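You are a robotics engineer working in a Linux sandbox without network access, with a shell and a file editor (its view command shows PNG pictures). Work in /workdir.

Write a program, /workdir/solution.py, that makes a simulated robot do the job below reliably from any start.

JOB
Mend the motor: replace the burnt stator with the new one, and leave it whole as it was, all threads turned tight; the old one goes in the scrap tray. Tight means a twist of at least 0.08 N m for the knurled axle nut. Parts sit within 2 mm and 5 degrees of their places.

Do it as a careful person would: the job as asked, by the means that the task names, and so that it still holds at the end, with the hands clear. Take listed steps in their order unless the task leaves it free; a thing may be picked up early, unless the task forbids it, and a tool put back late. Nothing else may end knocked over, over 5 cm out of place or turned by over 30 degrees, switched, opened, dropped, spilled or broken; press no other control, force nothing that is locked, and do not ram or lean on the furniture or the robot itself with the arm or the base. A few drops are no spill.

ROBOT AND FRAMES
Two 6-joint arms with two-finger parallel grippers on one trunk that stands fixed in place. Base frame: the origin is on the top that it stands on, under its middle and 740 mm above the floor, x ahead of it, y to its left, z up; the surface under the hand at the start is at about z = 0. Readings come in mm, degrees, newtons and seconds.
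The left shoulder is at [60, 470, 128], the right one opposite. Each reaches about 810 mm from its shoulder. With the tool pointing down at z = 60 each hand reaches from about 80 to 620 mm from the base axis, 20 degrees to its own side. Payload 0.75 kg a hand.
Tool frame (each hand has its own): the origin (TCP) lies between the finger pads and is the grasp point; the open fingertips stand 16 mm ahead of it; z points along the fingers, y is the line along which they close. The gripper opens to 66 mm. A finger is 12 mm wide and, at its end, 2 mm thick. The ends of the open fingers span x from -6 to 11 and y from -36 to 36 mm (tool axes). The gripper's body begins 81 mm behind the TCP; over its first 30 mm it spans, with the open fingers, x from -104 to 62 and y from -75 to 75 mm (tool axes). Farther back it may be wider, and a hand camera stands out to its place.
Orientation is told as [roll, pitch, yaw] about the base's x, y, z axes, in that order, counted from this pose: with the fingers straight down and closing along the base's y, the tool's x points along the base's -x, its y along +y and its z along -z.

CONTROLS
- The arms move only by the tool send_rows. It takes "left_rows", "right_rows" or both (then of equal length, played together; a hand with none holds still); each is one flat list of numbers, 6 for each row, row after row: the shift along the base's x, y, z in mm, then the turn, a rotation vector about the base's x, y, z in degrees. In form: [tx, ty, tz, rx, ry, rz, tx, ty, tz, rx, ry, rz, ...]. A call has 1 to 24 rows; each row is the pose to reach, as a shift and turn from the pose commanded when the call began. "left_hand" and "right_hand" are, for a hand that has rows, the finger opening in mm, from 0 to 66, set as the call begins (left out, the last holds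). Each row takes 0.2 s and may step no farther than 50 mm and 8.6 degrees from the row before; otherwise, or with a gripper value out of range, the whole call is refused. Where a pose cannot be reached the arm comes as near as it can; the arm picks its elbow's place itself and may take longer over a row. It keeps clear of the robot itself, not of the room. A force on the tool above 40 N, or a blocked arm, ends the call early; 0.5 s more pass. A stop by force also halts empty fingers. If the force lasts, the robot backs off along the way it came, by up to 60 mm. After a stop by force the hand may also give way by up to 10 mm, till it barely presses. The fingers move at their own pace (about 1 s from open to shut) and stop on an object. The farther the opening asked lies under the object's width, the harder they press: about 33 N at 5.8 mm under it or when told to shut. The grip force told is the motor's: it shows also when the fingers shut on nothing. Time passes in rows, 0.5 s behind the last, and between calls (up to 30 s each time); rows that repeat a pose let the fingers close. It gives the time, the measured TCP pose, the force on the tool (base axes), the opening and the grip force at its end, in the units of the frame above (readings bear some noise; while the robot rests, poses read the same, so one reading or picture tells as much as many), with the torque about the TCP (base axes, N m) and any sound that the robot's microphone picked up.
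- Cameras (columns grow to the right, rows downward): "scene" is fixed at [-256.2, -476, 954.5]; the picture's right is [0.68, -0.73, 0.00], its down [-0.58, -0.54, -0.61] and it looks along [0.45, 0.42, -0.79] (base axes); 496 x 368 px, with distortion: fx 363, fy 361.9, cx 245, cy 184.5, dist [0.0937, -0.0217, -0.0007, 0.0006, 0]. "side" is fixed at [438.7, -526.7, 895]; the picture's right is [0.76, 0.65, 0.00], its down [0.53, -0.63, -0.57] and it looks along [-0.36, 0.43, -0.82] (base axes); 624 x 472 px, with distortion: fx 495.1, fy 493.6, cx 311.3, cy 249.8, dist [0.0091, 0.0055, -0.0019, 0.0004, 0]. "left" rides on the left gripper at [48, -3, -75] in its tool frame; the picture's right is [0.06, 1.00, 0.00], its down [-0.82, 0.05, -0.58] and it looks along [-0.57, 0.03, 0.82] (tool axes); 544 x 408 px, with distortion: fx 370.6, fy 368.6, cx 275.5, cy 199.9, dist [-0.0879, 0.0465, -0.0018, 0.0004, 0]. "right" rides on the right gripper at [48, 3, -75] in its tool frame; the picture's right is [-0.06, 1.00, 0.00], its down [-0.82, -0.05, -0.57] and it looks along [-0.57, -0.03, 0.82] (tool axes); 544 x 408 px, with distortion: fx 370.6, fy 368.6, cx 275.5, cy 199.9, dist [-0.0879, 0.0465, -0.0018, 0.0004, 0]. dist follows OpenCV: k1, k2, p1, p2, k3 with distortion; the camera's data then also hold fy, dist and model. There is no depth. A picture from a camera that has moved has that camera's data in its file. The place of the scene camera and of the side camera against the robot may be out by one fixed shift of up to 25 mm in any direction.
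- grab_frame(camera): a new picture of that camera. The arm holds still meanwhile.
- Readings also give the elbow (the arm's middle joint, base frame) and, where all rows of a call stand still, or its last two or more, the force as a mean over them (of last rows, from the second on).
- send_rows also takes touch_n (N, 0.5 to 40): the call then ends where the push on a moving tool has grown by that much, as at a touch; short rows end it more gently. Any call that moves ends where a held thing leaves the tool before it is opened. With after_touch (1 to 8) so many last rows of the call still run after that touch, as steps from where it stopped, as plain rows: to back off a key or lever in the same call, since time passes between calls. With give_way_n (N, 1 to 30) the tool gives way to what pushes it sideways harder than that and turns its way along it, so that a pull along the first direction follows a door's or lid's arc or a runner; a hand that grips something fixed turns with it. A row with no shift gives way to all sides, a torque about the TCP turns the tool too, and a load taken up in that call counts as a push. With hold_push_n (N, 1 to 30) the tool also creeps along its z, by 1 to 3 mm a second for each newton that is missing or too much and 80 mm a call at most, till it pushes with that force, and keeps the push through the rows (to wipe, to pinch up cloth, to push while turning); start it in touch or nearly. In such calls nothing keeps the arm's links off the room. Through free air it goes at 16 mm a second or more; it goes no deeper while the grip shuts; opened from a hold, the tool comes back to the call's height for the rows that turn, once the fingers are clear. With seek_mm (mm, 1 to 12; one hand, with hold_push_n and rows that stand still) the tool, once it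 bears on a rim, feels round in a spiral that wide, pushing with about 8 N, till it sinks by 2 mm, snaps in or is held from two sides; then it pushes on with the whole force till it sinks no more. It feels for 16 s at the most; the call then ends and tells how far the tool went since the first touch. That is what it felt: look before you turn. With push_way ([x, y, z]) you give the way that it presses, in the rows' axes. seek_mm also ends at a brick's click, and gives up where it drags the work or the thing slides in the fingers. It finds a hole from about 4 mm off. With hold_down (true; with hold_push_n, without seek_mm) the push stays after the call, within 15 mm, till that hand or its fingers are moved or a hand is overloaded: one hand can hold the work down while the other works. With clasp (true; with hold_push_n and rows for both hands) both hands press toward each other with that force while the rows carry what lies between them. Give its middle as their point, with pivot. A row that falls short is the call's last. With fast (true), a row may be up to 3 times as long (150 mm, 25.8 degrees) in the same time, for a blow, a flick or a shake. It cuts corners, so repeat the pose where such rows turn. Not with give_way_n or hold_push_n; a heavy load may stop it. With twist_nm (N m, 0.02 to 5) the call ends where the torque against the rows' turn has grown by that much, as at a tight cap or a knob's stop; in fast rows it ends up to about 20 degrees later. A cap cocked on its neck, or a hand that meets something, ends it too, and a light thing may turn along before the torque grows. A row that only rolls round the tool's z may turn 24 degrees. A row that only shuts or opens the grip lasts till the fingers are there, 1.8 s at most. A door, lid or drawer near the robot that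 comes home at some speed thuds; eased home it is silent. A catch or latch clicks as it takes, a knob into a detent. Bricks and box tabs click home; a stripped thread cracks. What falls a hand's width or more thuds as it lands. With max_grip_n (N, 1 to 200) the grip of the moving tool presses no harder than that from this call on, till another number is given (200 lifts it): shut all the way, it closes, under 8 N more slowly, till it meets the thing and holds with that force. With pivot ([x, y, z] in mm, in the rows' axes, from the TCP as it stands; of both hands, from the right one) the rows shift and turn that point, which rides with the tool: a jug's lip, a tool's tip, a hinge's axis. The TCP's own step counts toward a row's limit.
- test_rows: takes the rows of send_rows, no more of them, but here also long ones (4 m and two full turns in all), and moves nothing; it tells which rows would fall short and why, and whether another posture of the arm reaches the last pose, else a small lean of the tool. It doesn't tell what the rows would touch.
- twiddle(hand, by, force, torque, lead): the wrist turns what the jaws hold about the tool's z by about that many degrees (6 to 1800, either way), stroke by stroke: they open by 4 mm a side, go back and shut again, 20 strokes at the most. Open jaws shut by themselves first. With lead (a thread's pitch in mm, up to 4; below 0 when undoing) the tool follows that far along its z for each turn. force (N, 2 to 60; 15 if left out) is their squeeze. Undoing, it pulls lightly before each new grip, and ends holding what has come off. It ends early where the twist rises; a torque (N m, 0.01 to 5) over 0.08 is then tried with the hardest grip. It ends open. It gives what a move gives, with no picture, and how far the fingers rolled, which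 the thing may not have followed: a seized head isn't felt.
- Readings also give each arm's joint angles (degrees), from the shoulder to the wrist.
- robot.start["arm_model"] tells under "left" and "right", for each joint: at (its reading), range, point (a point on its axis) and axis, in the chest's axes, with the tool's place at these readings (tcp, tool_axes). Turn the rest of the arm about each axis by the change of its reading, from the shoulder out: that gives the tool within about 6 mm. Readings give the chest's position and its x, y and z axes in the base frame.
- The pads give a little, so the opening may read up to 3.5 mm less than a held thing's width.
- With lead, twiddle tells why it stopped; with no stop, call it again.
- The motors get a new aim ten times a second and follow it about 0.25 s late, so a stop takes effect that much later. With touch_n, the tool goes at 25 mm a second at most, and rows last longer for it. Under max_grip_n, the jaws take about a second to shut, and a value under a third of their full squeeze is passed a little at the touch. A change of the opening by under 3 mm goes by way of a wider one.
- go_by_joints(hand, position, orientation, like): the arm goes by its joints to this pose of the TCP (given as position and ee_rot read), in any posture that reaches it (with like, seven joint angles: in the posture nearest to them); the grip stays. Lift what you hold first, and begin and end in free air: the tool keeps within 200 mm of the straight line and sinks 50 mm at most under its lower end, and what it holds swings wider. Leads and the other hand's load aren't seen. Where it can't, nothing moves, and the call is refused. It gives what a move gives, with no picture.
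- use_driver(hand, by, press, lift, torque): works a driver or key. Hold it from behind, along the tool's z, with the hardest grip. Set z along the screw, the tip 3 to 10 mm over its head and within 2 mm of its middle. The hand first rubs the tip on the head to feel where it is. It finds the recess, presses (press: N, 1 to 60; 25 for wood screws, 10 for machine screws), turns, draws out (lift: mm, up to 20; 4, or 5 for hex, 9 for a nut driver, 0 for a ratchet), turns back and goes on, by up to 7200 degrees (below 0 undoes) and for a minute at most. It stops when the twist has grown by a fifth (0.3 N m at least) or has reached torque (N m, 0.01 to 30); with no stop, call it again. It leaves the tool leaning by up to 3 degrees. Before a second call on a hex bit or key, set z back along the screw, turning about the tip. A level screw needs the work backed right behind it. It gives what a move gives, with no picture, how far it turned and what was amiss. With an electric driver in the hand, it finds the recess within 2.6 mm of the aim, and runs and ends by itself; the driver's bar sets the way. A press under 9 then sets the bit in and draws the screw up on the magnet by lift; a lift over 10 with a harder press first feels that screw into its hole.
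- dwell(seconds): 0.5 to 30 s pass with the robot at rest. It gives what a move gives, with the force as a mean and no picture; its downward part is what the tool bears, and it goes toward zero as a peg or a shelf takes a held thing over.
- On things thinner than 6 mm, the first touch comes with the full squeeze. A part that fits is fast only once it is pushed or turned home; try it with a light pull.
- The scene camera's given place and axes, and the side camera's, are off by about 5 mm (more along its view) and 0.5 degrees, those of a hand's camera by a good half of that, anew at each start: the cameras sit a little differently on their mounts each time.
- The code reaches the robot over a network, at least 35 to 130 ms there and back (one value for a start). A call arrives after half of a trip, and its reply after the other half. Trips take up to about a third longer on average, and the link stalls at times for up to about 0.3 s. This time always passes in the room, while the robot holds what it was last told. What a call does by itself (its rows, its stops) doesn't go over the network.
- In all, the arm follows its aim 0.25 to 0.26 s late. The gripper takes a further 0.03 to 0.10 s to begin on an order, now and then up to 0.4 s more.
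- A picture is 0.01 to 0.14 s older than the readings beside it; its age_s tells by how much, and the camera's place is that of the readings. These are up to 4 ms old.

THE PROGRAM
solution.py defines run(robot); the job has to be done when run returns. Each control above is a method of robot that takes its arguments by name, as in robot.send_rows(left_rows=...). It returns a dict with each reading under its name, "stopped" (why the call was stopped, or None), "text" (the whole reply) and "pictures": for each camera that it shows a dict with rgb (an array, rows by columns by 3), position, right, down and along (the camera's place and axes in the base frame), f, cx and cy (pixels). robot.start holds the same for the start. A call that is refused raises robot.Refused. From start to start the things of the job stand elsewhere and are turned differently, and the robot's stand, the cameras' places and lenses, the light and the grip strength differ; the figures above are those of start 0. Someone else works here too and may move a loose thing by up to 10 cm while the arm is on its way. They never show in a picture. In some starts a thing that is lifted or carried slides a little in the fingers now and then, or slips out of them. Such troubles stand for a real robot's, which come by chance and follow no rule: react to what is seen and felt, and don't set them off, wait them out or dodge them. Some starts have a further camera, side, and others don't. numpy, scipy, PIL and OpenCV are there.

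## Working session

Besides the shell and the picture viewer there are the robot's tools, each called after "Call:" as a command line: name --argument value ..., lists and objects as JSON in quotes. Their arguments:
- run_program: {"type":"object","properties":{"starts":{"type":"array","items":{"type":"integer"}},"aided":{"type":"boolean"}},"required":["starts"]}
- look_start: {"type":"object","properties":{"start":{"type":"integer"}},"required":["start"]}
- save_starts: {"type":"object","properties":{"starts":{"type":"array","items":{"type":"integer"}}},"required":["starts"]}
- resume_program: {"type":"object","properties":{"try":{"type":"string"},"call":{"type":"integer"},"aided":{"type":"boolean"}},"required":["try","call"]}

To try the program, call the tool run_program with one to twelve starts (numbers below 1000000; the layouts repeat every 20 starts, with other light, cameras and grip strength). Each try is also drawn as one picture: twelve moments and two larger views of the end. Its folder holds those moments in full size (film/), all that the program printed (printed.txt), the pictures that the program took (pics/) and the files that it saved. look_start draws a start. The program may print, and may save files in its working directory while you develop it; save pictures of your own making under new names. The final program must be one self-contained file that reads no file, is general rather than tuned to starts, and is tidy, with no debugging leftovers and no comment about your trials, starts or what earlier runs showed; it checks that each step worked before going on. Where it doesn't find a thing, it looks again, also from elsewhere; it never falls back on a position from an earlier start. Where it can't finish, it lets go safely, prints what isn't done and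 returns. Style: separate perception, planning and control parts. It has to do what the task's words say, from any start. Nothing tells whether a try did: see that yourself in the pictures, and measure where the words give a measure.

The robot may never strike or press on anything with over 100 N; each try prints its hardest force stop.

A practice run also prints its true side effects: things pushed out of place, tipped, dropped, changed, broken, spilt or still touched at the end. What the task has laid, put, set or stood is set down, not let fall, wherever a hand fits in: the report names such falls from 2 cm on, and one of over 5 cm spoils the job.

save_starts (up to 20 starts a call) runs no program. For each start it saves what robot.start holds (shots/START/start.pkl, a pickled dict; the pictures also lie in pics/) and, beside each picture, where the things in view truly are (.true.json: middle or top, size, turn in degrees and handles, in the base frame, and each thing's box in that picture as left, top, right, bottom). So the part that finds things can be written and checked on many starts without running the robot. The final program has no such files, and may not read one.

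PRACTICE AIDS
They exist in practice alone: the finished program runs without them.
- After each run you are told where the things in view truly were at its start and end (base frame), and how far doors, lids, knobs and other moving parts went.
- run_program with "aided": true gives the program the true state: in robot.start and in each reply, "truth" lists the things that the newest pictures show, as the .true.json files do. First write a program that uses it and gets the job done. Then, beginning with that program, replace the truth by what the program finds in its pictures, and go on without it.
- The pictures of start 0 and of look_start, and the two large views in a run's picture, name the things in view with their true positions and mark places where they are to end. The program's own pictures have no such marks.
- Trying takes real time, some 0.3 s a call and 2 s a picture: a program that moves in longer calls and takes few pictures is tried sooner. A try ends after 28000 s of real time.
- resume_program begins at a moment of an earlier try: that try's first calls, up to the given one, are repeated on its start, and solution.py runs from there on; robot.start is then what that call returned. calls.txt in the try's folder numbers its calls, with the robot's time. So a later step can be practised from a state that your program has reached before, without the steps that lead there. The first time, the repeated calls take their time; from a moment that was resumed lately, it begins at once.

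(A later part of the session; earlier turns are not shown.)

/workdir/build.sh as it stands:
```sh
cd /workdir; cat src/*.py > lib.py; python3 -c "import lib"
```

```bash
cd /workdir; sh build.sh; cp lib.py solution.py; cat src/a_head.py src/b_view.py
```

```text
"""Replace the burnt stator of the motor on the thrust stand.

Lengths are in mm and angles in degrees, in the robot's base frame.
The file has four parts: geometry, perception, planning and control.
"""
import copy

import cv2
import numpy as np
from scipy.ndimage import map_coordinates, minimum_filter
from scipy.spatial.transform import Rotation

# =============================================================================
# Geometry
# =============================================================================

UP = np.array([0.0, 0.0, 1.0])
TOOL_DOWN = np.diag([-1.0, 1.0, -1.0])


class Trouble(Exception):
    """A step did not work and cannot be put right."""


def turn(vector):
    return Rotation.from_rotvec(vector, degrees=True).as_matrix()


def turn_vector(matrix):
    return Rotation.from_matrix(matrix).as_rotvec(degrees=True)


def tool_axes(roll, pitch, yaw):
    return Rotation.from_euler("xyz", [roll, pitch, yaw], degrees=True).as_matrix() @ TOOL_DOWN


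def nearest_rotation(matrix):
    u, _, v = np.linalg.svd(matrix)
    return u @ v


def unit(v):
    return v / np.maximum(np.linalg.norm(v, axis=-1, keepdims=True), 1e-9)


def wrap(angle, period=360.0):
    return (angle + period / 2) % period - period / 2


def heading(angle):
    return np.array([np.cos(np.radians(angle)), np.sin(np.radians(angle)), 0.0])


def bearing_of(vector):
    return np.degrees(np.arctan2(vector[1], vector[0]))


def jacobian(function, x, step=1e-3):
    value = function(x)
    return value, np.array([(function(x + e * step) - value) / step for e in np.eye(len(x))]).T


class Pose:
    """A place p and axes R (as columns)."""

    def __init__(self, p=(0, 0, 0), R=np.eye(3)):
        self.p, self.R = np.array(p, float), np.array(R, float)

    def __matmul__(self, other):
        return Pose(self.p + self.R @ other.p, self.R @ other.R)

    def inverse(self):
        return Pose(-self.R.T @ self.p, self.R.T)

    def apply(self, points):
        return np.asarray(points, float) @ self.R.T + self.p

    def moved(self, shift=(0, 0, 0), spin=(0, 0, 0)):
        return Pose(self.p + shift, turn(spin) @ self.R)

    def nudged(self, step):
        return self.moved(step[:3], step[3:])

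    def step_to(self, other):
        return np.r_[other.p - self.p, turn_vector(other.R @ self.R.T)]

    def at_height(self, z):
        return Pose([self.p[0], self.p[1], z], self.R)

    @property
    def yaw(self):
        """Direction of the x axis, seen from above."""
        return bearing_of(self.R[:, 0])

    @property
    def lean(self):
        """Angle between the z axis and the plumb line."""
        return np.degrees(np.arccos(min(abs(self.R[2, 2]), 1.0)))


def upright(place, yaw=0.0):
    return Pose(place, turn(UP * yaw))


def pointing_down(place, yaw):
    return Pose(place, tool_axes(0, 0, yaw))


class Chain:
    """Kinematics of one arm, from the arm model that the robot gives."""

    JOINTS = [0, 1, 3, 4, 5, 6]

    def __init__(self, model, chest):
        self.zero = np.array(model["at"], float)[self.JOINTS]
        self.range = np.array(model["range"], float)[self.JOINTS]
        self.points = chest.apply(np.array(model["point"], float)[self.JOINTS])
        self.axes = unit(np.array(model["axis"], float)[self.JOINTS]) @ chest.R.T
        self.tool = chest @ Pose(model["tcp"], nearest_rotation(np.array(model["tool_axes"]).T))

    def solve(self, q):
        """The tool's pose at these joint angles, and its change for a degree of each."""
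        R, t = np.eye(3), np.zeros(3)
        axes, points = np.empty((6, 3)), np.empty((6, 3))
        for i, Q in enumerate(turn(self.axes * (q - self.zero)[:, None])):
            axes[i], points[i] = R @ self.axes[i], R @ self.points[i] + t
            R, t = R @ Q, t + R @ (self.points[i] - Q @ self.points[i])
        pose = Pose(t, R) @ self.tool
        return pose, np.r_[np.radians(np.cross(axes, pose.p - points).T), axes.T]

    def forward(self, q):
        return self.solve(q)[0]

    def inverse(self, goal, q, forward=None):
        """Joint angles near q for this pose; None where it is out of reach."""
        for _ in range(40):
            pose, J = self.solve(q)
            error = (forward(q) if forward else pose).step_to(goal)
            if np.abs(error).max() < 0.005:
                return q
            step = np.linalg.lstsq(J, error, rcond=None)[0]
            q = q + step * min(1.0, 20 / np.abs(step).max())
        return None


# =============================================================================
# Perception: pictures and edges
# =============================================================================

class View:
    """A picture with its lens, its camera's pose, and the arm's joints and opening at that time."""

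    def __init__(self, picture, gain=1.0, q=None, opening=None):
        self.rgb = np.asarray(picture["rgb"], np.float32) * np.float32(gain)
        self.height, self.width = self.rgb.shape[:2]
        self.K = np.array([[picture["f"], 0, picture["cx"]],
                           [0, picture.get("fy", picture["f"]), picture["cy"]], [0, 0, 1.0]])
        self.dist = np.array(picture.get("dist", np.zeros(5)), float)
        axes = np.array([picture["right"], picture["down"], picture["along"]], float).T
        self.pose = Pose(picture["position"], nearest_rotation(axes))
        self.blocked = np.zeros((self.height, self.width), bool)
        self.q, self.opening = q, opening

    def project(self, points, pose=None):
        pose = pose or self.pose
        c = (np.asarray(points, float) - pose.p) @ pose.R
        depth = np.maximum(c[..., 2], 1.0)
        x, y = c[..., 0] / depth, c[..., 1] / depth
        r = np.minimum(x * x + y * y, 1.5)
        k1, k2, p1, p2, k3 = self.dist
        g = 1 + r * (k1 + r * (k2 + r * k3))
        u = x * g + 2 * p1 * x * y + p2 * (r + 2 * x * x)
        v = y * g + 2 * p2 * x * y + p1 * (r + 2 * y * y)
        return np.stack([self.K[0, 0] * u + self.K[0, 2], self.K[1, 1] * v + self.K[1, 2]], -1)

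    def rays(self, pixels):
        flat = cv2.undistortPoints(np.array(pixels, float).reshape(-1, 1, 2), self.K, self.dist)[:, 0]
        return np.c_[flat, np.ones(len(flat))] @ self.pose.R.T

    def on_level(self, pixels, z):
        rays = self.rays(pixels)
        return self.pose.p + rays * ((z - self.pose.p[2]) / np.minimum(rays[:, 2], -0.05))[:, None]

    def colours(self, pixels):
        where = [pixels[..., 1], pixels[..., 0]]
        return np.stack([map_coordinates(self.rgb[..., k], where, order=1, mode="nearest")
                         for k in range(3)], -1)

    def scale(self, point):
        """Pixels for a millimetre at this point."""
        return self.K[0, 0] / max((point - self.pose.p) @ self.pose.R[:, 2], 1.0)

    def seen_from(self, frame):
        """The same view, with the camera's pose told in another frame."""
        other = copy.copy(self)
        other.pose = frame.inverse() @ self.pose
        return other

    def shows(self, pixels, margin=2):
        """Which pixels lie in the picture and are not behind the fingers."""
        u, v = np.round(pixels[..., 0]).astype(int), np.round(pixels[..., 1]).astype(int)
        inside = (u >= margin) & (u < self.width - margin) & (v >= margin) & (v < self.height - margin)
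        return inside & ~self.blocked[np.clip(v, 0, self.height - 1), np.clip(u, 0, self.width - 1)]


def greenness(c):
    return (c[..., 1] - (c[..., 0] + c[..., 2]) / 2) / (c.mean(-1) + 10)


def gain_of(picture):
    """Colour gains that give the green mat in this picture its standard colour."""
    rgb = np.asarray(picture["rgb"], np.float32)
    mat = rgb[greenness(rgb) > 0.12]
    return np.array([118, 147, 122]) / np.median(mat, 0) if len(mat) > 2000 else np.ones(3)


def line_normals(view, points, along, outward, pose=None):
    """Pixels of points on model lines, and the lines' outward normals in the picture."""
    pixels = view.project(points, pose)
    tangent = unit(view.project(points + along * 0.5, pose) - pixels)
    normals = np.c_[tangent[:, 1], -tangent[:, 0]]
    side = ((view.project(points + outward * 0.5, pose) - pixels) * normals).sum(1)
    return pixels, normals * np.where(side < 0, -1, 1)[:, None]


def find_edges(view, pixels, normals, reach, judge, gap=3):
    """Search along each normal for the strongest edge that judge(inner, outer) accepts.

    judge gets the colours at gap pixels on either side, and gives the colour
    direction in which the edge rises outward (zero to reject it).
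    Returns which searches found an edge, and its place to a fraction of a pixel.
    """
    pad = 2 * gap
    steps = np.arange(-2 * reach - pad - 1, 2 * reach + pad + 2) / 2
    grid = pixels[:, None] + normals[:, None] * steps[None, :, None]
    sideways = np.c_[normals[:, 1], -normals[:, 0]][:, None]
    colours = sum(view.colours(grid + sideways * k) for k in (-0.8, 0, 0.8)) / 3
    n = len(steps)
    direction = judge(colours[:, :n - 2 * pad], colours[:, 2 * pad:])
    visible = view.shows(grid)
    direction = direction * (visible[:, :n - 2 * pad] & visible[:, 2 * pad:])[..., None]
    slope = np.zeros_like(colours)
    slope[:, 2:-2] = colours[:, 4:] - colours[:, :-4]
    before, here, after = ((slope[:, pad + k:n - pad + k] * direction).sum(-1) for k in (-1, 0, 1))
    nearness = 1 - 0.5 * (steps[pad:n - pad] / (reach + 1)) ** 2
    best = np.argmax(here * nearness * ((here >= before) & (here >= after)), 1)
    a, b, c = (x[np.arange(len(pixels)), best] for x in (before, here, after))
    offset = steps[pad + best] + 0.25 * np.clip((a - c) / np.minimum(a - 2 * b + c, -1e-6), -1, 1)
    return (b > 5) & (b >= a) & (b >= c), pixels + normals * offset[:, None]


def robust_fit(residuals, x, prior, scale, noise):
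    """Least squares that ignore outliers, with a prior about zero (its inverse covariance).

    scale is the residual that counts as an outlier, noise the one to be expected.
    """
    for _ in range(4):
        r, J = jacobian(residuals, x)
        weight = 1 / (1 + (r / scale) ** 2) ** 2 / noise ** 2
        information = J.T @ (J * weight[:, None]) + prior
        x = x - np.linalg.solve(information, J.T @ (weight * r) + prior @ x)
    return x, np.linalg.inv(information), residuals(x)


def prior_of(*spreads):
    return np.diag(1 / np.array(spreads, float) ** 2)


# =============================================================================
# Perception: the hand's own fingers
# =============================================================================

TIP_Z = 16.2                 # the fingertips, along the tool's z
TIP_X = (7.4, -2.2)          # their two corners, along the tool's x
TIP = np.array([2.5, 0.0, TIP_Z])    # the point between them


def finger_lines(opening):
    """Points on the fingers' outline in the tool's frame, with tangents and outward ways."""
    rows = []
    for side in (-1, 1):
        y = opening / 2 - 0.19
        for x in np.linspace(TIP_X[0] - 1.4, TIP_X[1] + 1.4, 12):
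            rows.append([[x, side * y, TIP_Z], [1, 0, 0], [0, -side, 0]])
        for s in np.linspace(1.5, 14, 16):
            rows.append([[TIP_X[0] + 0.209 * s, side * (y + 2.53 + 0.422 * s), TIP_Z - s],
                         [0.209, side * 0.422, -1], [1, 0, 0]])
        for s in np.linspace(1.5, 25, 16):
            rows.append([[TIP_X[1] - 0.353 * s, side * (y + 0.099 * s), TIP_Z - s],
                         [-0.353, side * 0.099, -1], [0, -side, 0]])
    return np.array(rows, float).transpose(1, 0, 2)


def finger_edge(inner, outer):
    return ((inner.mean(-1) < 65) & (outer.mean(-1) > inner.mean(-1) + 35))[..., None] * np.full(3, 1 / 3)


def fit_mount(views, nominal):
    """The camera's true pose in the tool's frame, from the fingers' outline; None if unclear.

    The views have the same opening, so pooling them leaves dark fingers on a bright ground.
    """
    view = copy.copy(views[0])
    view.rgb = np.percentile([other.rgb for other in views], 70, axis=0)
    view.blocked = np.zeros_like(view.blocked)
    lines = finger_lines(np.mean([other.opening for other in views]))
    normals = line_normals(view, *lines, pose=nominal)[1]
    shifts = np.mgrid[-12:12.1:1, -12:12.1:1, -12:12.1:2].reshape(3, -1).T
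    pixels = view.project(lines[0] - shifts[:, None], nominal)
    inner, outer = (view.colours(pixels + normals * k) for k in (-4, 4))
    score = finger_edge(inner, outer).sum((1, 2)) - 0.1 * np.linalg.norm(shifts, axis=1)
    x = np.r_[shifts[score.argmax()], 0]

    def mount(step):
        """Shifted, and rolled about the line of sight."""
        return nominal.moved(step[:3], step[3] * nominal.R[:, 2])

    for reach in (8, 5, 3, 3):
        pixels, normals = line_normals(view, *lines, pose=mount(x))
        found, edges = find_edges(view, pixels, normals, reach, finger_edge, gap=4)

        def residuals(step):
            return ((view.project(lines[0], mount(step)) - edges) * normals).sum(1)[found]
        x, _, r = robust_fit(residuals, x, prior_of(5, 5, 5, 0.4), max(reach / 2.5, 0.6), 0.5)
    return mount(x) if np.count_nonzero(np.abs(r) < 1.0) >= 48 else None


def finger_shadow(view, tool, opening):
    """The part of a hand camera's picture that the fingers may hide."""
    mask = np.zeros(view.blocked.shape, np.uint8)
    for side in (-1, 1):
        y = opening / 2 - 0.3
        near, far = TIP_X
        corners = [[far, y, TIP_Z], [near, y, TIP_Z], [near, y + 2.6, TIP_Z],
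                   [near + 0.22 * 45, y + 2.6 + 0.42 * 45, TIP_Z - 45]]
        low = [far - 0.353 * 50, y + 0.099 * 50, TIP_Z - 50]
        outline = view.project(tool.apply(np.array(corners + [low]) * [1, side, 1]))
        edge = view.width if outline[3, 0] > outline[1, 0] else 0
        rim = [[edge, outline[3, 1] - 25], [edge, view.height], [outline[4, 0], view.height]]
        cv2.fillPoly(mask, [np.round(np.r_[outline[:4], rim, outline[4:]]).astype(np.int32)], 1)
    return cv2.dilate(mask, np.ones((3, 3), np.uint8)) > 0


# =============================================================================
# Perception: the stand, and where the hand truly is
# =============================================================================

PLATE = (85.0, 55.0, 6.0)    # half length, half width and thickness of the stand's plate


def plate_lines(eye):
    """Points on the plate's outline as seen from eye (stand frame), with tangents and normals."""
    rows = []
    for axis in (0, 1):
        for side in (-1, 1):
            outward, along = np.eye(3)[axis] * side, np.eye(3)[1 - axis]
            z = 0.5 if eye @ outward > PLATE[axis] else PLATE[2] - 0.5
            for s in np.arange(4 - PLATE[1 - axis], PLATE[1 - axis] - 3.9, 2.0):
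                rows.append([outward * PLATE[axis] + along * s + UP * z, along, outward])
    return np.array(rows).transpose(1, 0, 2)


def plate_edge(inner, outer):
    mat, plate = greenness(outer), greenness(inner)
    return ((mat > 0.10) & (plate < 0.08) & (mat - plate > 0.08))[..., None] * np.array([0, 1.0, 0])


class Calibration:
    """Kalman filter for the errors of one arm's readings and the place of the stand."""

    OFFSETS, SAG, STAND = slice(0, 6), slice(6, 8), slice(8, 11)
    HAND, CAMERA, REST = slice(11, 14), slice(14, 16), slice(16, 22)
    # Spreads of: the joints' offsets, the sag of shoulder and elbow, the stand's x, y and yaw,
    # the fingers' shift from the wrist's axis, the camera's tilt on its mount, and a small
    # remainder in the tool's pose that is forgotten as the arm travels.
    SPREAD = np.array([0.7, 2, 2, 2, 2, 2, 1, 1, 40, 40, 6, 0.6, 0.4, 0.7, 0.35, 0.35,
                       0.6, 0.6, 0.8, 0.17, 0.17, 0.2])

    def __init__(self, chain):
        self.chain = chain
        self.mount = None
        self.state = np.zeros(len(self.SPREAD))
        self.covariance = np.diag(self.SPREAD ** 2)
        self.last_q = None

    def stand(self, state=None):
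        x, y, yaw = (self.state if state is None else state)[self.STAND]
        return upright([x, y, 0], yaw)

    def tool(self, q, state=None):
        """The tool's true pose at these joint readings."""
        state = self.state if state is None else state
        lever = -np.degrees(self.chain.solve(q)[1][2]) / 300
        sag = np.r_[0, state[self.SAG] * lever[1:3], 0, 0, 0]
        return self.chain.forward(q + state[self.OFFSETS] + sag).nudged(state[self.REST]) @ Pose(state[self.HAND])

    def eye(self, state=None):
        """The camera's pose in the tool's frame. A tilt leaves the fingertips where they are seen."""
        tilt = turn(np.r_[(self.state if state is None else state)[self.CAMERA], 0])
        return Pose(TIP - tilt @ TIP, tilt) @ self.mount

    def travel(self, q):
        if self.last_q is not None:
            keep = np.exp(-np.linalg.norm(q - self.last_q) / 60 - 0.01)
            fade = np.ones(len(self.state))
            fade[self.REST] = keep
            self.state = self.state * fade
            self.covariance = self.covariance * np.outer(fade, fade) + np.diag(self.SPREAD ** 2 * (1 - fade ** 2))
        self.last_q = q

    def camera(self, view, state):
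        """The pose of a view's camera in the stand's frame."""
        return self.stand(state).inverse() @ self.tool(view.q, state) @ self.eye(state)

    def place(self, view):
        """Give a hand camera's view its true pose, and mark what the fingers hide."""
        tool = self.tool(view.q)
        view.pose = tool @ self.eye()
        view.blocked = finger_shadow(view, tool, view.opening)

    def use_plate(self, view):
        """Correct the state by the plate's outline in a view; False if it was not seen."""
        self.travel(view.q)
        self.place(view)
        guess = self.camera(view, self.state)
        _, H = jacobian(lambda state: guess.step_to(self.camera(view, state)), self.state)
        prior = np.linalg.inv(H @ self.covariance @ H.T)
        spread = np.sqrt(np.linalg.inv(prior).diagonal().max())
        x, seen = np.zeros(6), False
        for reach in (24, 14, 8, 4, 2) if spread > 4 else (7, 4, 2):
            view.pose = guess.nudged(x)
            lines = plate_lines(view.pose.p)
            pixels, normals = line_normals(view, *lines)
            found, edges = find_edges(view, pixels, normals, reach, plate_edge, gap=4)
            if found.sum() < 15:
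                break

            def residuals(step):
                return ((view.project(lines[0], guess.nudged(step)) - edges) * normals).sum(1)[found]
            x, posterior, r = robust_fit(residuals, x, prior, max(reach / 2.5, 0.7), 0.6)
        else:
            seen = np.mean(np.abs(r) < 0.6) > 0.6
        if seen:
            gain = self.covariance @ H.T @ prior
            self.state = self.state + gain @ x
            self.covariance = self.covariance - gain @ (np.linalg.inv(prior) - posterior) @ gain.T
        self.place(view)
        return seen

    def use_axle(self, view, point):
        """Correct the state by a point on the motor's axis, as found in a view."""
        pixel, J = jacobian(view.project, point)
        noise = J @ np.diag([0.3, 0.3, 0.6]) ** 2 @ J.T
        expected, H = jacobian(lambda state: view.project(UP * point[2], self.camera(view, state)), self.state)
        weight = np.linalg.inv(H @ self.covariance @ H.T + noise)
        if (pixel - expected) @ weight @ (pixel - expected) > 25:
            return False
        gain = self.covariance @ H.T @ weight
        self.state = self.state + gain @ (pixel - expected)
        self.covariance = self.covariance - gain @ H @ self.covariance
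        self.place(view)
        return True
```

```bash
cd /workdir; cat src/c_parts.py
```

```text
# =============================================================================
# Perception: the motor's parts
# =============================================================================

def is_mat(c):
    return greenness(c) > 0.10


def is_not_mat(c):
    return greenness(c) < 0.08


def is_red(c):
    lead = c[..., 0] - np.maximum(c[..., 1], c[..., 2])
    return (lead > 0.2 * c[..., 0] + 5) & (np.abs(c[..., 1] - c[..., 2]) < 0.22 * lead + 5)


def is_rosy(c):
    lead = c[..., 0] - np.maximum(c[..., 1], c[..., 2])
    return (lead > 0.05 * c[..., 0] + 2) & (np.abs(c[..., 1] - c[..., 2]) < 0.3 * lead + 12)


def is_purple(c):
    return (c[..., 2] > 1.35 * c[..., 1] + 5) & (c[..., 0] > 0.95 * c[..., 1])


def is_copper(c):
    return (c[..., 0] > 1.07 * c[..., 1] + 3) & (c[..., 1] > 1.1 * c[..., 2] + 2) & (c[..., 0] > 70)


def is_pale(c):
    return (greenness(c) < 0.07) & (c.min(-1) > 0.75 * c.max(-1)) & (c.mean(-1) > 75)


def is_soot(c):
    return (c.max(-1) < 55) & (c.min(-1) > 0.6 * c.max(-1) - 4)


class Part:
    """A part as a turned shape about its own z, with the origin in the middle of its underside.

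    seat: the height of its underside in the whole motor.
    entry: the height of its underside where it has to be centred to slide on.
    hold: how far above its underside the fingertips go.
    profile: (radius, height) of the circles that make up its outline.
    rings: (radius, height, way) of circles on its top; way is 1 where the part's colour
        lies inside the circle, -1 where it lies outside, and 0 where any edge will do.
    plain: whether it has its colour all along its outline.
    sure: the share of its edges that a picture has to show.
    """

    def __init__(self, name, colour, seat, entry, hold, profile, rings=(), plain=False, sure=0.5, blade=None):
        self.name, self.colour, self.seat, self.entry, self.hold = name, colour, seat, entry, hold
        self.profile, self.rings, self.blade = np.array(profile, float), rings, blade
        self.plain, self.sure, self.by_hue = plain, sure, False
        self.radius = self.profile[:, 0].max()
        self.waist = self.profile[self.profile[:, 0] > self.radius - 0.3, 1].max()    # its full width ends here
        self.height = max(circle[1] for circle in list(profile) + list(rings))
        self.opening = 2 * self.radius + (14 if blade is None else 19)

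    def outline(self):
        """The same shape, told from the mat by the hue along its outline alone."""
        other = copy.copy(self)
        other.colour, other.rings, other.plain, other.sure, other.by_hue = is_not_mat, (), True, 0.7, True
        return other

    def edges(self, view, pose):
        """Points of the part that show as edges, their normals in the picture, and
        whether the part's own colour must lie on their inner side."""
        around = np.array([heading(a) for a in np.arange(0, 360, 5)])
        skin = np.concatenate([around * r + UP * z for r, z in self.profile])
        ways = around[:, :2]
        points = [skin[np.argmax(view.project(pose.apply(skin)) @ ways.T, 0)]]
        normals, tinted = [ways], [np.full(len(ways), self.plain)]
        lines = [(around * r + UP * z, np.cross(UP, around), around * (way or 1), way != 0)
                 for r, z, way in self.rings]
        if self.blade is not None:
            clear = np.abs(points[0][:, 1]) > 0.7 * self.radius
            points, normals, tinted = [points[0][clear]], [ways[clear]], [tinted[0][clear]]
            lines += [line + (False,) for line in self.blade_lines()]
        for where, along, outward, tint in lines:
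            points.append(where)
            normals.append(line_normals(view, pose.apply(where), along @ pose.R.T, outward @ pose.R.T)[1])
            tinted.append(np.full(len(where), tint))
        return np.concatenate(points), np.concatenate(normals), np.concatenate(tinted)

    def blade_lines(self):
        reach = np.r_[np.arange(11, 50, 1.5), np.arange(50, 108, 4)]
        for column in (1, 3):
            line = np.c_[reach, np.interp(reach, *self.blade.T[[0, column]]), np.interp(reach, *self.blade.T[[0, column + 1]])]
            for flip in ([1, 1, 1], [-1, -1, 1]):
                yield line * flip, unit(np.gradient(line, axis=0)) * flip, np.sign(line * [0, 1, 0]) * flip

    def judge(self, tinted):
        def direction(inner, outer):
            change = outer - inner
            shape = (-1,) + (1,) * (change.ndim - 2)
            good = np.where(tinted.reshape(shape), self.colour(inner) & ~self.colour(outer),
                            np.linalg.norm(change, axis=-1) > 9)
            return unit(change - self.by_hue * change.mean(-1, keepdims=True)) * good[..., None]
        return direction


# A blade's two edges: distance from the hub's axis, then side and height of each.
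BLADE = np.array([[10, 4.4, 7.9, -5.1, 2.1], [20, 6.3, 8.5, -7.7, 1.7], [30, 9.4, 8.5, -10.8, 1.5],
                  [40, 11.1, 8.5, -12.4, 1.4], [55, 11.1, 7.7, -11.1, 2.2], [70, 9.9, 7.0, -8.9, 2.9],
                  [85, 7.9, 6.3, -6.6, 3.6], [100, 5.4, 5.7, -4.7, 4.0], [110, 2.9, 5.3, -3.3, 4.4]])

AXLE_TIP = 119.0
DOME = 21.5                  # the height of the grey top of the nut
BURNT = Part("burnt stator", is_soot, 66.0, 88, 7, [(15, 1), (15, 17), (14, 18.5)], plain=True, sure=0.25)
STATOR = Part("new stator", is_copper, 66.0, 88, 7, [(14.8, 1), (15, 17)],
              [(14.4, 17.3, 1), (8.6, 17.3, -1), (6.6, 17.7, 0)], sure=0.29)
BELL = Part("bell", is_purple, 66.4, 98, 9, [(18.45, 0), (18.45, 21.2), (17.7, 23.2)], [(7.9, 26, -1), (2.7, 26, 0)])
PROPELLER = Part("propeller", is_pale, 92.3, AXLE_TIP, 4, [(7.9, 0), (7.9, 10)], [(7.9, 10, 0), (2.7, 10, 0)],
                 blade=BLADE)
BEARING = Part("thrust bearing", is_red, 102.3, AXLE_TIP, 2, [(8.7, 0.3), (8.7, 7.3), (8, 8)], [(6, 8, -1)], plain=True)
NUT = Part("axle nut", is_not_mat, 110.6, AXLE_TIP, 3.2,
           [(8.7, 0), (8.7, 12), (7.9, 14), (7.8, 16), (6.7, 19), (5, 22), (3, 24), (0.5, 25)], sure=0.56)


def best_shift(view, part, pose, reach):
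    """The shift of the part's picture, up to reach pixels, that puts most of its edges on edges."""
    points, normals, tinted = part.edges(view, pose)
    steps = np.arange(-reach, reach + 0.1, 1.5)
    shifts = np.stack(np.meshgrid(steps, steps), -1).reshape(-1, 2)
    pixels = view.project(pose.apply(points))[:, None] + shifts
    inner, outer = (view.colours(pixels + normals[:, None] * k) for k in (-2, 2))
    strength = np.minimum(((outer - inner) * part.judge(tinted)(inner, outer)).sum(-1) / 30, 1)
    return shifts[np.argmax((strength * view.shows(pixels)).sum(0))]


def fit_part(view, part, guess, spread, search=6.0):
    """Fit a part's pose to its edges in a view, from a guess up to search mm off.

    spread is how far each of the pose's six numbers may stray.
    Returns the pose, the share of its visible edges that were found, and their count.
    """
    spread = np.maximum(np.array(spread, float), 1e-3)
    middle = guess.apply(UP * part.height / 2)
    shift = best_shift(view, part, guess, search * view.scale(middle))
    pixel, J = jacobian(lambda step: view.project(middle + step), np.zeros(3))
    x = np.r_[spread[:3] * np.linalg.pinv(J * spread[:3]).dot(shift), 0, 0, 0]
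    centre = Pose(UP * part.height / 2)

    def pose_at(step):
        return (guess @ centre).nudged(step) @ centre.inverse()

    for reach in (6, 4, 3, 2):
        pose = pose_at(x)
        points, normals, tinted = part.edges(view, pose)
        pixels = view.project(pose.apply(points))
        found, edges = find_edges(view, pixels, normals, reach, part.judge(tinted), gap=2)
        if found.sum() < 12:
            return guess, 0.0, 0

        def residuals(step):
            return ((view.project(pose_at(step).apply(points)) - edges) * normals).sum(1)[found]
        x, _, r = robust_fit(residuals, x, prior_of(*spread), max(reach / 2.2, 1.0), 1.0)
    good = np.count_nonzero(np.abs(r) < 1.0)
    return pose_at(x), good / max(np.count_nonzero(view.shows(pixels, 6)), 1), good


def fit_seated(view, part, stand, z, yaw):
    """A part that sits on the axle at about the height z, or None."""
    pose, share, count = fit_part(view, part, upright(stand.p + UP * z, yaw),
                                  [3, 3, 0, 0, 0, 10 * (part is PROPELLER)], search=4)
    return pose if share > part.sure and count >= 25 else None


def fit_blades(view, stand, yaw):
    """The propeller's yaw on the axle, within a quarter turn of the given one; None if unclear."""
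    fits = [fit_part(view, PROPELLER, upright(stand.p + UP * PROPELLER.seat, yaw + more), [1, 1, 0, 0, 0, 10], 2)
            for more in range(-81, 91, 9)]
    pose, share, count = max(fits, key=lambda fit: fit[1] * min(fit[2], 60))
    return yaw + wrap(pose.yaw - yaw, 180) if share > PROPELLER.sure and count >= 25 else None


def circle(radius, count=24):
    return np.array([heading(a) * radius for a in np.arange(count) * 360 / count])


def find_domes(view, z):
    """The places on the level z where a view shows the nut's dome with mat all around it.

    The nut mirrors the mat, and only the top of its dome is plainly greyer.
    """
    scale = view.scale(view.on_level([[view.width / 2, view.height / 3]], z)[0])
    green = cv2.GaussianBlur(greenness(view.rgb), (0, 0), 2.2 * scale)
    rows, columns = np.nonzero((green == minimum_filter(green, int(12 * scale) + 1)) & (green < 0.11) & ~view.blocked)
    disc = np.concatenate([circle(r, 6 * r) for r in range(1, 8)])
    for place in view.on_level(np.c_[columns, rows], z) if len(rows) else []:
        pixels = view.project(place + np.r_[circle(13), circle(19), circle(25)])
        beside = np.linalg.norm((view.on_level(pixels, z - DOME) - place)[:, :2], axis=1) > 13
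        ring = view.colours(pixels)[view.shows(pixels) & beside]
        mat = np.median(greenness(ring)) if len(ring) >= 30 else 0
        if mat < 0.1 or np.mean(greenness(ring) > 0.55 * mat) < 0.95:
            continue
        for _ in range(3):
            weights = np.clip(0.85 - greenness(view.colours(view.project(place + disc))) / mat, 0.001, 0.6)
            place = place + weights @ disc / weights.sum()
        top = view.colours(view.project(place + disc[:36])).mean(0)
        if -0.15 < greenness(top) / mat < 0.4 and top.min() > 0.78 * top.max() and top.mean() > 0.9 * np.median(ring):
            yield place


def fit_standing(view, part, guess, search):
    """A part that stands on the table near a guess, or None."""
    if part is NUT:
        for dome in find_domes(view, guess.p[2] + DOME):
            if np.linalg.norm(dome - UP * DOME - guess.p) < search:
                pose, share, _ = fit_part(view, part, upright(dome - UP * DOME), [2, 2, 0, 0, 0, 0], 1.5)
                if share > 0.39:
                    return pose if share > part.sure else upright(dome - UP * DOME)
        return None
    for model in (part, part.outline()):    # a lamp's glare may wash the colour out
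        pose, share, count = fit_part(view, model, guess, [6, 6, 0, 0, 0, 6 * (part is PROPELLER)], search)
        if share > model.sure and count >= 25:
            return pose
    return None


def fit_held(view, part, tool, hold):
    """A held part's pose in the tool's frame, starting from the last one; None if unclear.

    A pose far from the last one needs a plainer fit, and any pose has to lie between the fingertips.
    """
    for search, spread, margin in ((3, [1.5, 0.3, 1.2, 0.3, 3, 1], 0), (9, [5, 0.3, 5, 0.3, 12, 1], 0.14)):
        pose, share, count = fit_part(view.seen_from(tool), part, hold, spread, search)
        x, _, z = pose.inverse().apply(TIP)
        if share > max(part.sure + margin, 0.4) and count >= 25 and -7 < z < part.waist and abs(x) < part.radius + 3:
            return pose
    return None


def part_shadow(view, part, pose):
    """The pixels that a part covers."""
    mask = np.zeros(view.blocked.shape, np.uint8)
    shapes = [[heading(a) * (part.radius + 1.5) + UP * z for a in range(0, 360, 30) for z in (0, part.height)]]
    if part is PROPELLER:
        shapes += [[[x + dx, y, 5] for dx in (0, 19) for y in (-15, 15)] for x in range(-114, 114, 19)]
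    for shape in shapes:
        cv2.fillConvexPoly(mask, cv2.convexHull(np.round(view.project(pose.apply(shape))).astype(np.int32)), 1)
    return mask > 0
```

```bash
cd /workdir; cat src/d_ground.py src/e_plan.py
```

```text
# =============================================================================
# Perception: what lies where on the table
# =============================================================================

CELL = 3.0
TRAY = (120.0, 90.0, 24.0)


def grid(low, high, z=0.0):
    x, y = np.meshgrid(np.arange(low[0], high[0], CELL), np.arange(low[1], high[1], CELL), indexing="ij")
    return np.dstack([x, y, np.full_like(x, z)])


def in_box(points, pose, length, width):
    local = np.abs(pose.inverse().apply(points))
    return (local[..., 0] <= length / 2) & (local[..., 1] <= width / 2)


def patches(view, colour, z):
    """The patches of a colour in a view, as their places on the level z and their areas."""
    mask = (colour(cv2.GaussianBlur(view.rgb, (0, 0), 0.8)) & ~view.blocked).astype(np.uint8)
    mask = cv2.morphologyEx(mask, cv2.MORPH_CLOSE, np.ones((5, 5), np.uint8))
    _, _, stats, centres = cv2.connectedComponentsWithStats(mask)
    large = np.flatnonzero(stats[1:, cv2.CC_STAT_AREA] >= 12) + 1
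    places = view.on_level(centres[large], z) if len(large) else []
    return [(place, stats[k, cv2.CC_STAT_AREA] / view.scale(place) ** 2) for k, place in zip(large, places)]


def find_box(views, colour, size, z, near, reach, margin=3.0):
    """The best place for a box of a colour on the level z, within reach of a point.

    Returns its pose on the table and a score, which is 1 for a whole box seen clear of others.
    """
    extent = np.hypot(*size) / 2 + margin + 12
    points = grid(near - reach - extent, near + reach + extent, z)
    total, count = 0.0, 0.0
    for view in views:
        pixels = view.project(points)
        shown = view.shows(pixels)
        total, count = total + shown * np.where(colour(view.colours(pixels)), 1, -1), count + shown
    evidence = (total / np.maximum(count, 1)).astype(np.float32)
    half = np.ceil(extent / CELL) * CELL
    window = grid((-half, -half), (half + 1, half + 1))
    allowed = np.linalg.norm((points - near)[..., :2], axis=-1) <= reach
    best = None, -1.0
    for yaw in np.arange(0, 180, 3):
        inside, gap, rim = (in_box(window, upright([0, 0, 0], yaw), size[0] + 2 * more, size[1] + 2 * more)
                            for more in (0, margin, margin + 10))
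        kernel = (inside / inside.sum() - (rim & ~gap) / (rim & ~gap).sum()) / 2
        score = np.where(allowed, cv2.filter2D(evidence, -1, kernel, borderType=cv2.BORDER_CONSTANT), -1)
        if score.max() > best[1]:
            best = upright(points.reshape(-1, 3)[score.argmax()] * [1, 1, 0], yaw), float(score.max())
    return best


def find_stand(view):
    """The stand's pose and its score: a plate that lies under the purple bell."""
    found = [find_box([view], is_not_mat, (2 * PLATE[0], 2 * PLATE[1]), 4, place, 35)
             for place, area in patches(view, is_purple, BELL.seat + 18) if 150 < area < 2500]
    return max(found, key=lambda match: match[1], default=(None, 0.0))


def find_tray(views, near, reach):
    return find_box(views, is_red, TRAY[:2], 18, near, reach)


def likely_places(view, part, level=0.0):
    """Places where a view shows a patch of the part's colour and size with mat around it.

    The mat tells the parts from their likenesses on the leaflet.
    """
    least_mat = 0.6 if part is BURNT else 0.35
    for place, area in patches(view, is_rosy if part is BEARING else part.colour, level + 0.82 * part.height):
        if 0.2 < area / (np.pi * part.radius ** 2) < 2.6:
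            ring = view.project(place + circle(part.radius + 10, 36))
            colours = view.colours(ring)[view.shows(ring)]
            if len(colours) >= 12 and np.mean(is_mat(colours)) > least_mat:
                yield place * [1, 1, 0] + UP * level


def find_standing(view, part, near):
    """The poses in which a view seems to show a part standing on the table."""
    if part is PROPELLER:
        guess, score = find_box([view], is_pale, (190, 12), 6, near, 350, margin=12)
        guesses = [guess] if score > 0.4 else []
    elif part is NUT:
        guesses = [upright(dome - UP * DOME) for dome in find_domes(view, DOME)]
    else:
        guesses = [upright(place) for place in likely_places(view, part)]
    fits = [fit_standing(view, part, guess, 12 if part is PROPELLER else 5) for guess in guesses]
    return [pose for pose in fits if pose is not None]


class Ground:
    """A map of where the mat is bare."""

    LOW, HIGH = np.array([-150.0, -660.0]), np.array([600.0, 240.0])

    def __init__(self):
        self.points = grid(self.LOW, self.HIGH)
        self.bare = np.zeros(self.points.shape[:2], bool)

    def note(self, view):
        """Take in a view. Only steep rays mark a place as taken, since tall things hide much."""
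        pixels = view.project(self.points)
        shown, mat = view.shows(pixels), is_mat(view.colours(pixels))
        steep = unit(view.pose.p - self.points)[..., 2] > 0.88
        self.bare = np.where(shown & (mat | steep), mat, self.bare)


# =============================================================================
# Planning
# =============================================================================

CARRY = 165.0                # height of the fingertips between places
WORK_YAW = 90.0              # the hand's yaw at the motor, which gives the best view of the stand
NUT_OFFSET = 1.2             # where the nut lies along the tool's x: near the wrist's axis, yet well on the pads
THREAD_STROKES = 12          # half turns that the axle's thread has
TIGHT = 0.08                 # N m
# Places of the hand, each with its yaw, from which its camera sees all that it can reach.
SURVEY = [(330, -470, 315, 80), (220, -350, 315, 100), (60, -290, 315, 90), (70, -170, 300, 80), (250, -200, 300, 100)]


def hand_at(point, yaw, offset=TIP[0]):
    """The tool pointing down with its fingertips at a point, which lies offset along the tool's x."""
    axes = tool_axes(0, 0, yaw)
    return Pose(point - axes @ [offset, 0, TIP_Z], axes)


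def hand_yaw(tool):
    return wrap(tool.yaw + 180)


def carrying(hold, place, yaw):
    """The tool's pose, at about this yaw, that stands a held part upright at a place."""
    axes = tool_axes(0, 0, yaw)
    axis = axes @ hold.R[:, 2]
    axes = turn(unit(np.cross(axis, UP)) * np.degrees(np.arccos(np.clip(axis[2], -1, 1)))) @ axes
    return Pose(place - axes @ hold.p, axes)


def hand_outline(opening):
    """Points on the fingers and points on the gripper's body, in the tool's frame."""
    fingers = [[x, side * min(opening / 2 + 2.6 + 0.42 * s, 75), TIP_Z - s] for side in (-1, 1)
               for s in (0, 12, 25, 45, 70) for x in (TIP_X[0] + 0.21 * s, TIP_X[1] - 0.35 * s)]
    body = [[x, y, -81] for x in np.linspace(-104, 62, 9) for y in np.linspace(-75, 75, 8)]
    camera = [[x, y, -62] for x in (35, 55, 75) for y in (-22, 0, 22)]
    return np.array(fingers), np.array(body + camera)


def moving_outline(opening, part, hold):
    """Points on the hand and on what sticks out of it, in the tool's frame."""
    blades = [hold.apply(np.linspace(-114, 114, 13)[:, None] * [1, 0, 0])] if part is PROPELLER else []
    return np.concatenate(list(hand_outline(opening)) + blades)


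class Space:
    """How much room there is, at several heights, over each place of the table.

    What is neither bare mat nor a known thing is taken to rise away from the robot, as the leaflet does.
    """

    LEVELS = np.array([0, 9, 27, 42, 75, 95, 125, 155, 200])

    def __init__(self, ground, shoulder, stand, motor, tray, parts, cleared=()):
        """motor lists the parts on the axle; parts and cleared give poses on the table, to avoid or to ignore."""
        self.shoulder, self.stand, self.points = shoulder, stand, ground.points
        things = [(self.disc(shoulder, 112), 15), (self.disc(shoulder, 70), 300), (self.disc([0, 0], 58), 110),
                  (self.box(upright([-90, 0, 0]), 150, 64), 300),
                  (self.box(stand, 2 * PLATE[0] + 4, 2 * PLATE[1] + 4), 8), (self.box(stand, 150, 70), 40),
                  (self.disc(stand.p, 23), 94), (self.disc(stand.p, 10), 136 if NUT in motor else AXLE_TIP + 2),
                  (self.box(tray, TRAY[0] + 6, TRAY[1] + 6) & ~self.box(tray, TRAY[0] - 16, TRAY[1] - 16), TRAY[2])]
        things += [(self.footprint(part, pose), part.height) for part, pose in parts.items()]
        if PROPELLER in motor:
            things.append((self.footprint(PROPELLER, stand), 103))
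        self.tray = self.box(tray, TRAY[0] + 16, TRAY[1] + 16)
        known = np.any([mask for mask, _ in things] + [self.tray]
                       + [self.footprint(part, pose, 8) for part, pose in cleared], 0)
        bare = cv2.morphologyEx(ground.bare.astype(np.uint8), cv2.MORPH_OPEN, np.ones((5, 5), np.uint8)) > 0
        rows = np.arange(len(bare))[:, None]
        last_bare = np.maximum.accumulate(np.where(bare | known, rows, -1), 0)
        height = np.where(bare | known, 0.0, 5 + 1.4 * CELL * (rows - last_bare) * (last_bare >= 0))
        for mask, top in things:
            height = np.maximum(height, mask * top)
        self.distance = np.array([CELL * cv2.distanceTransform((height <= z).astype(np.uint8), cv2.DIST_L2, 5)
                                  for z in self.LEVELS])

    def disc(self, centre, radius):
        return np.linalg.norm(self.points[..., :2] - centre[:2], axis=-1) <= radius

    def box(self, pose, length, width):
        return in_box(self.points, pose, length, width)

    def footprint(self, part, pose, margin=2):
        if part is PROPELLER:
            return self.box(pose, 228 + 2 * margin, 24 + 2 * margin)
        return self.disc(pose.p, part.radius + margin)

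    def cells(self, points):
        index = np.round((points[..., :2] - Ground.LOW) / CELL).astype(int)
        return tuple(np.moveaxis(np.clip(index, 0, np.array(self.tray.shape) - 1), -1, 0))

    def room(self, points):
        """The least distance from a set of points (the last axis but one) to anything as high as they are."""
        level = np.maximum(np.searchsorted(self.LEVELS, points[..., 2] - 3, "right") - 1, 0)
        return self.distance[(level,) + self.cells(points)].min(-1)

    def sidestep(self, tool, outline):
        """A pose near this one, at the same height, where the outline has room to go up."""
        shifts = np.r_[np.zeros((1, 3)), circle(15), circle(30)]
        room = self.room(shifts[:, None] + tool.apply(outline))
        return tool.moved(shifts[np.argmax(np.minimum(room, 30) - 0.2 * np.linalg.norm(shifts, axis=1))])

    def detour(self, start, goal, outline):
        """The poses to pass between two, none or one, that keep an outline clear of things."""
        def told(tool):
            away = bearing_of(tool.p - self.shoulder)
            return np.r_[tool.p, away + wrap(hand_yaw(tool) - away)]

        def cost(a, b):
            steps = a[..., None, :] + (b - a)[..., None, :] * np.linspace(0.04, 0.96, 12)[:, None]
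            axes = turn(steps[..., 3].reshape(-1, 1) * UP) @ TOOL_DOWN
            room = self.room(steps[..., None, :3] + (outline @ axes.transpose(0, 2, 1)).reshape(*steps.shape[:-1], -1, 3))
            length = np.linalg.norm((b - a) * [1, 1, 1, 2], axis=-1)
            return length * (1 + np.mean(np.maximum(40 - room, 0) ** 2, -1) / 30), length

        first, last = told(start), told(goal)
        direct, length = cost(first, last)
        if direct < length + 150:
            return []
        places = self.points[::12, ::12, :2].reshape(-1, 2)
        reach = np.linalg.norm(places - self.shoulder[:2], axis=1)
        places = np.r_[places[(reach > 190) & (reach < 500)], [first[:2], last[:2]]]
        vias = np.array([[*place, max(first[2], last[2]), yaw] for place in places for yaw in (first[3], last[3])])
        costs = cost(first, vias)[0] + cost(vias, last)[0]
        via = vias[costs.argmin()]
        return [pointing_down(via[:3], via[3])] if costs.min() < direct - 150 else []

    def hand_score(self, part, places, yaw):
        """How well the hand fits around a part at each place, with this yaw; below 0 it does not."""
        hand = hand_at(UP * part.hold, yaw)
        fingers, body = (self.room(places[:, None] + hand.apply(points)) for points in hand_outline(part.opening))
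        away = places - self.shoulder
        wrist = np.abs(wrap(np.degrees(np.arctan2(away[:, 1], away[:, 0])) - yaw))
        score = np.minimum(2.5 * fingers, np.minimum(body, 30)) - 1
        return np.where(wrist < 160, score, -100)

    def best_yaw(self, part, place, yaws=range(-90, 270, 15), liked=WORK_YAW):
        """The yaw of the hand, among these, that leaves the most room to grip a part."""
        return max(yaws, key=lambda yaw: self.hand_score(part, place[None], yaw)[0] - 0.03 * abs(yaw - liked))

    def parking(self, part):
        """A free place near the stand to set a part down, as its pose with the hand's yaw."""
        reach = np.linalg.norm((self.points - self.shoulder)[..., :2], axis=-1)
        usable = (reach > 190) & (reach < 480) & (self.distance[0] > 15) & ~self.tray
        places = self.points[::3, ::3][usable[::3, ::3]]
        if not len(places):
            raise Trouble("there is no free place on the table")
        sweep = 114 if part is PROPELLER else 45
        way = self.stand.p + (places[:, None] - self.stand.p) * np.linspace(0.3, 1, 6)[:, None] + UP * (CARRY - 5)
        base = (np.minimum(self.room(way) - sweep, 30) - 0.04 * np.linalg.norm(places - self.stand.p, axis=-1)
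                - 0.6 * np.maximum(60 - places[:, 0], 0))    # the table's edge is behind the robot's base
        best = -np.inf, None
        for yaw in range(0, 181, 15):
            line = np.linspace(-106, 106, 15) if part is PROPELLER else np.zeros(1)
            free = self.room(places[:, None] + line[:, None] * heading(yaw)) - max(part.radius, 12)
            score = (base + 1.5 * np.minimum(free, 38) + self.hand_score(part, places, yaw)
                     - 100 * (free < 10) - 0.06 * abs(yaw - WORK_YAW))
            if score.max() > best[0]:
                best = score.max(), upright(places[score.argmax()], yaw)
        return best[1]
```

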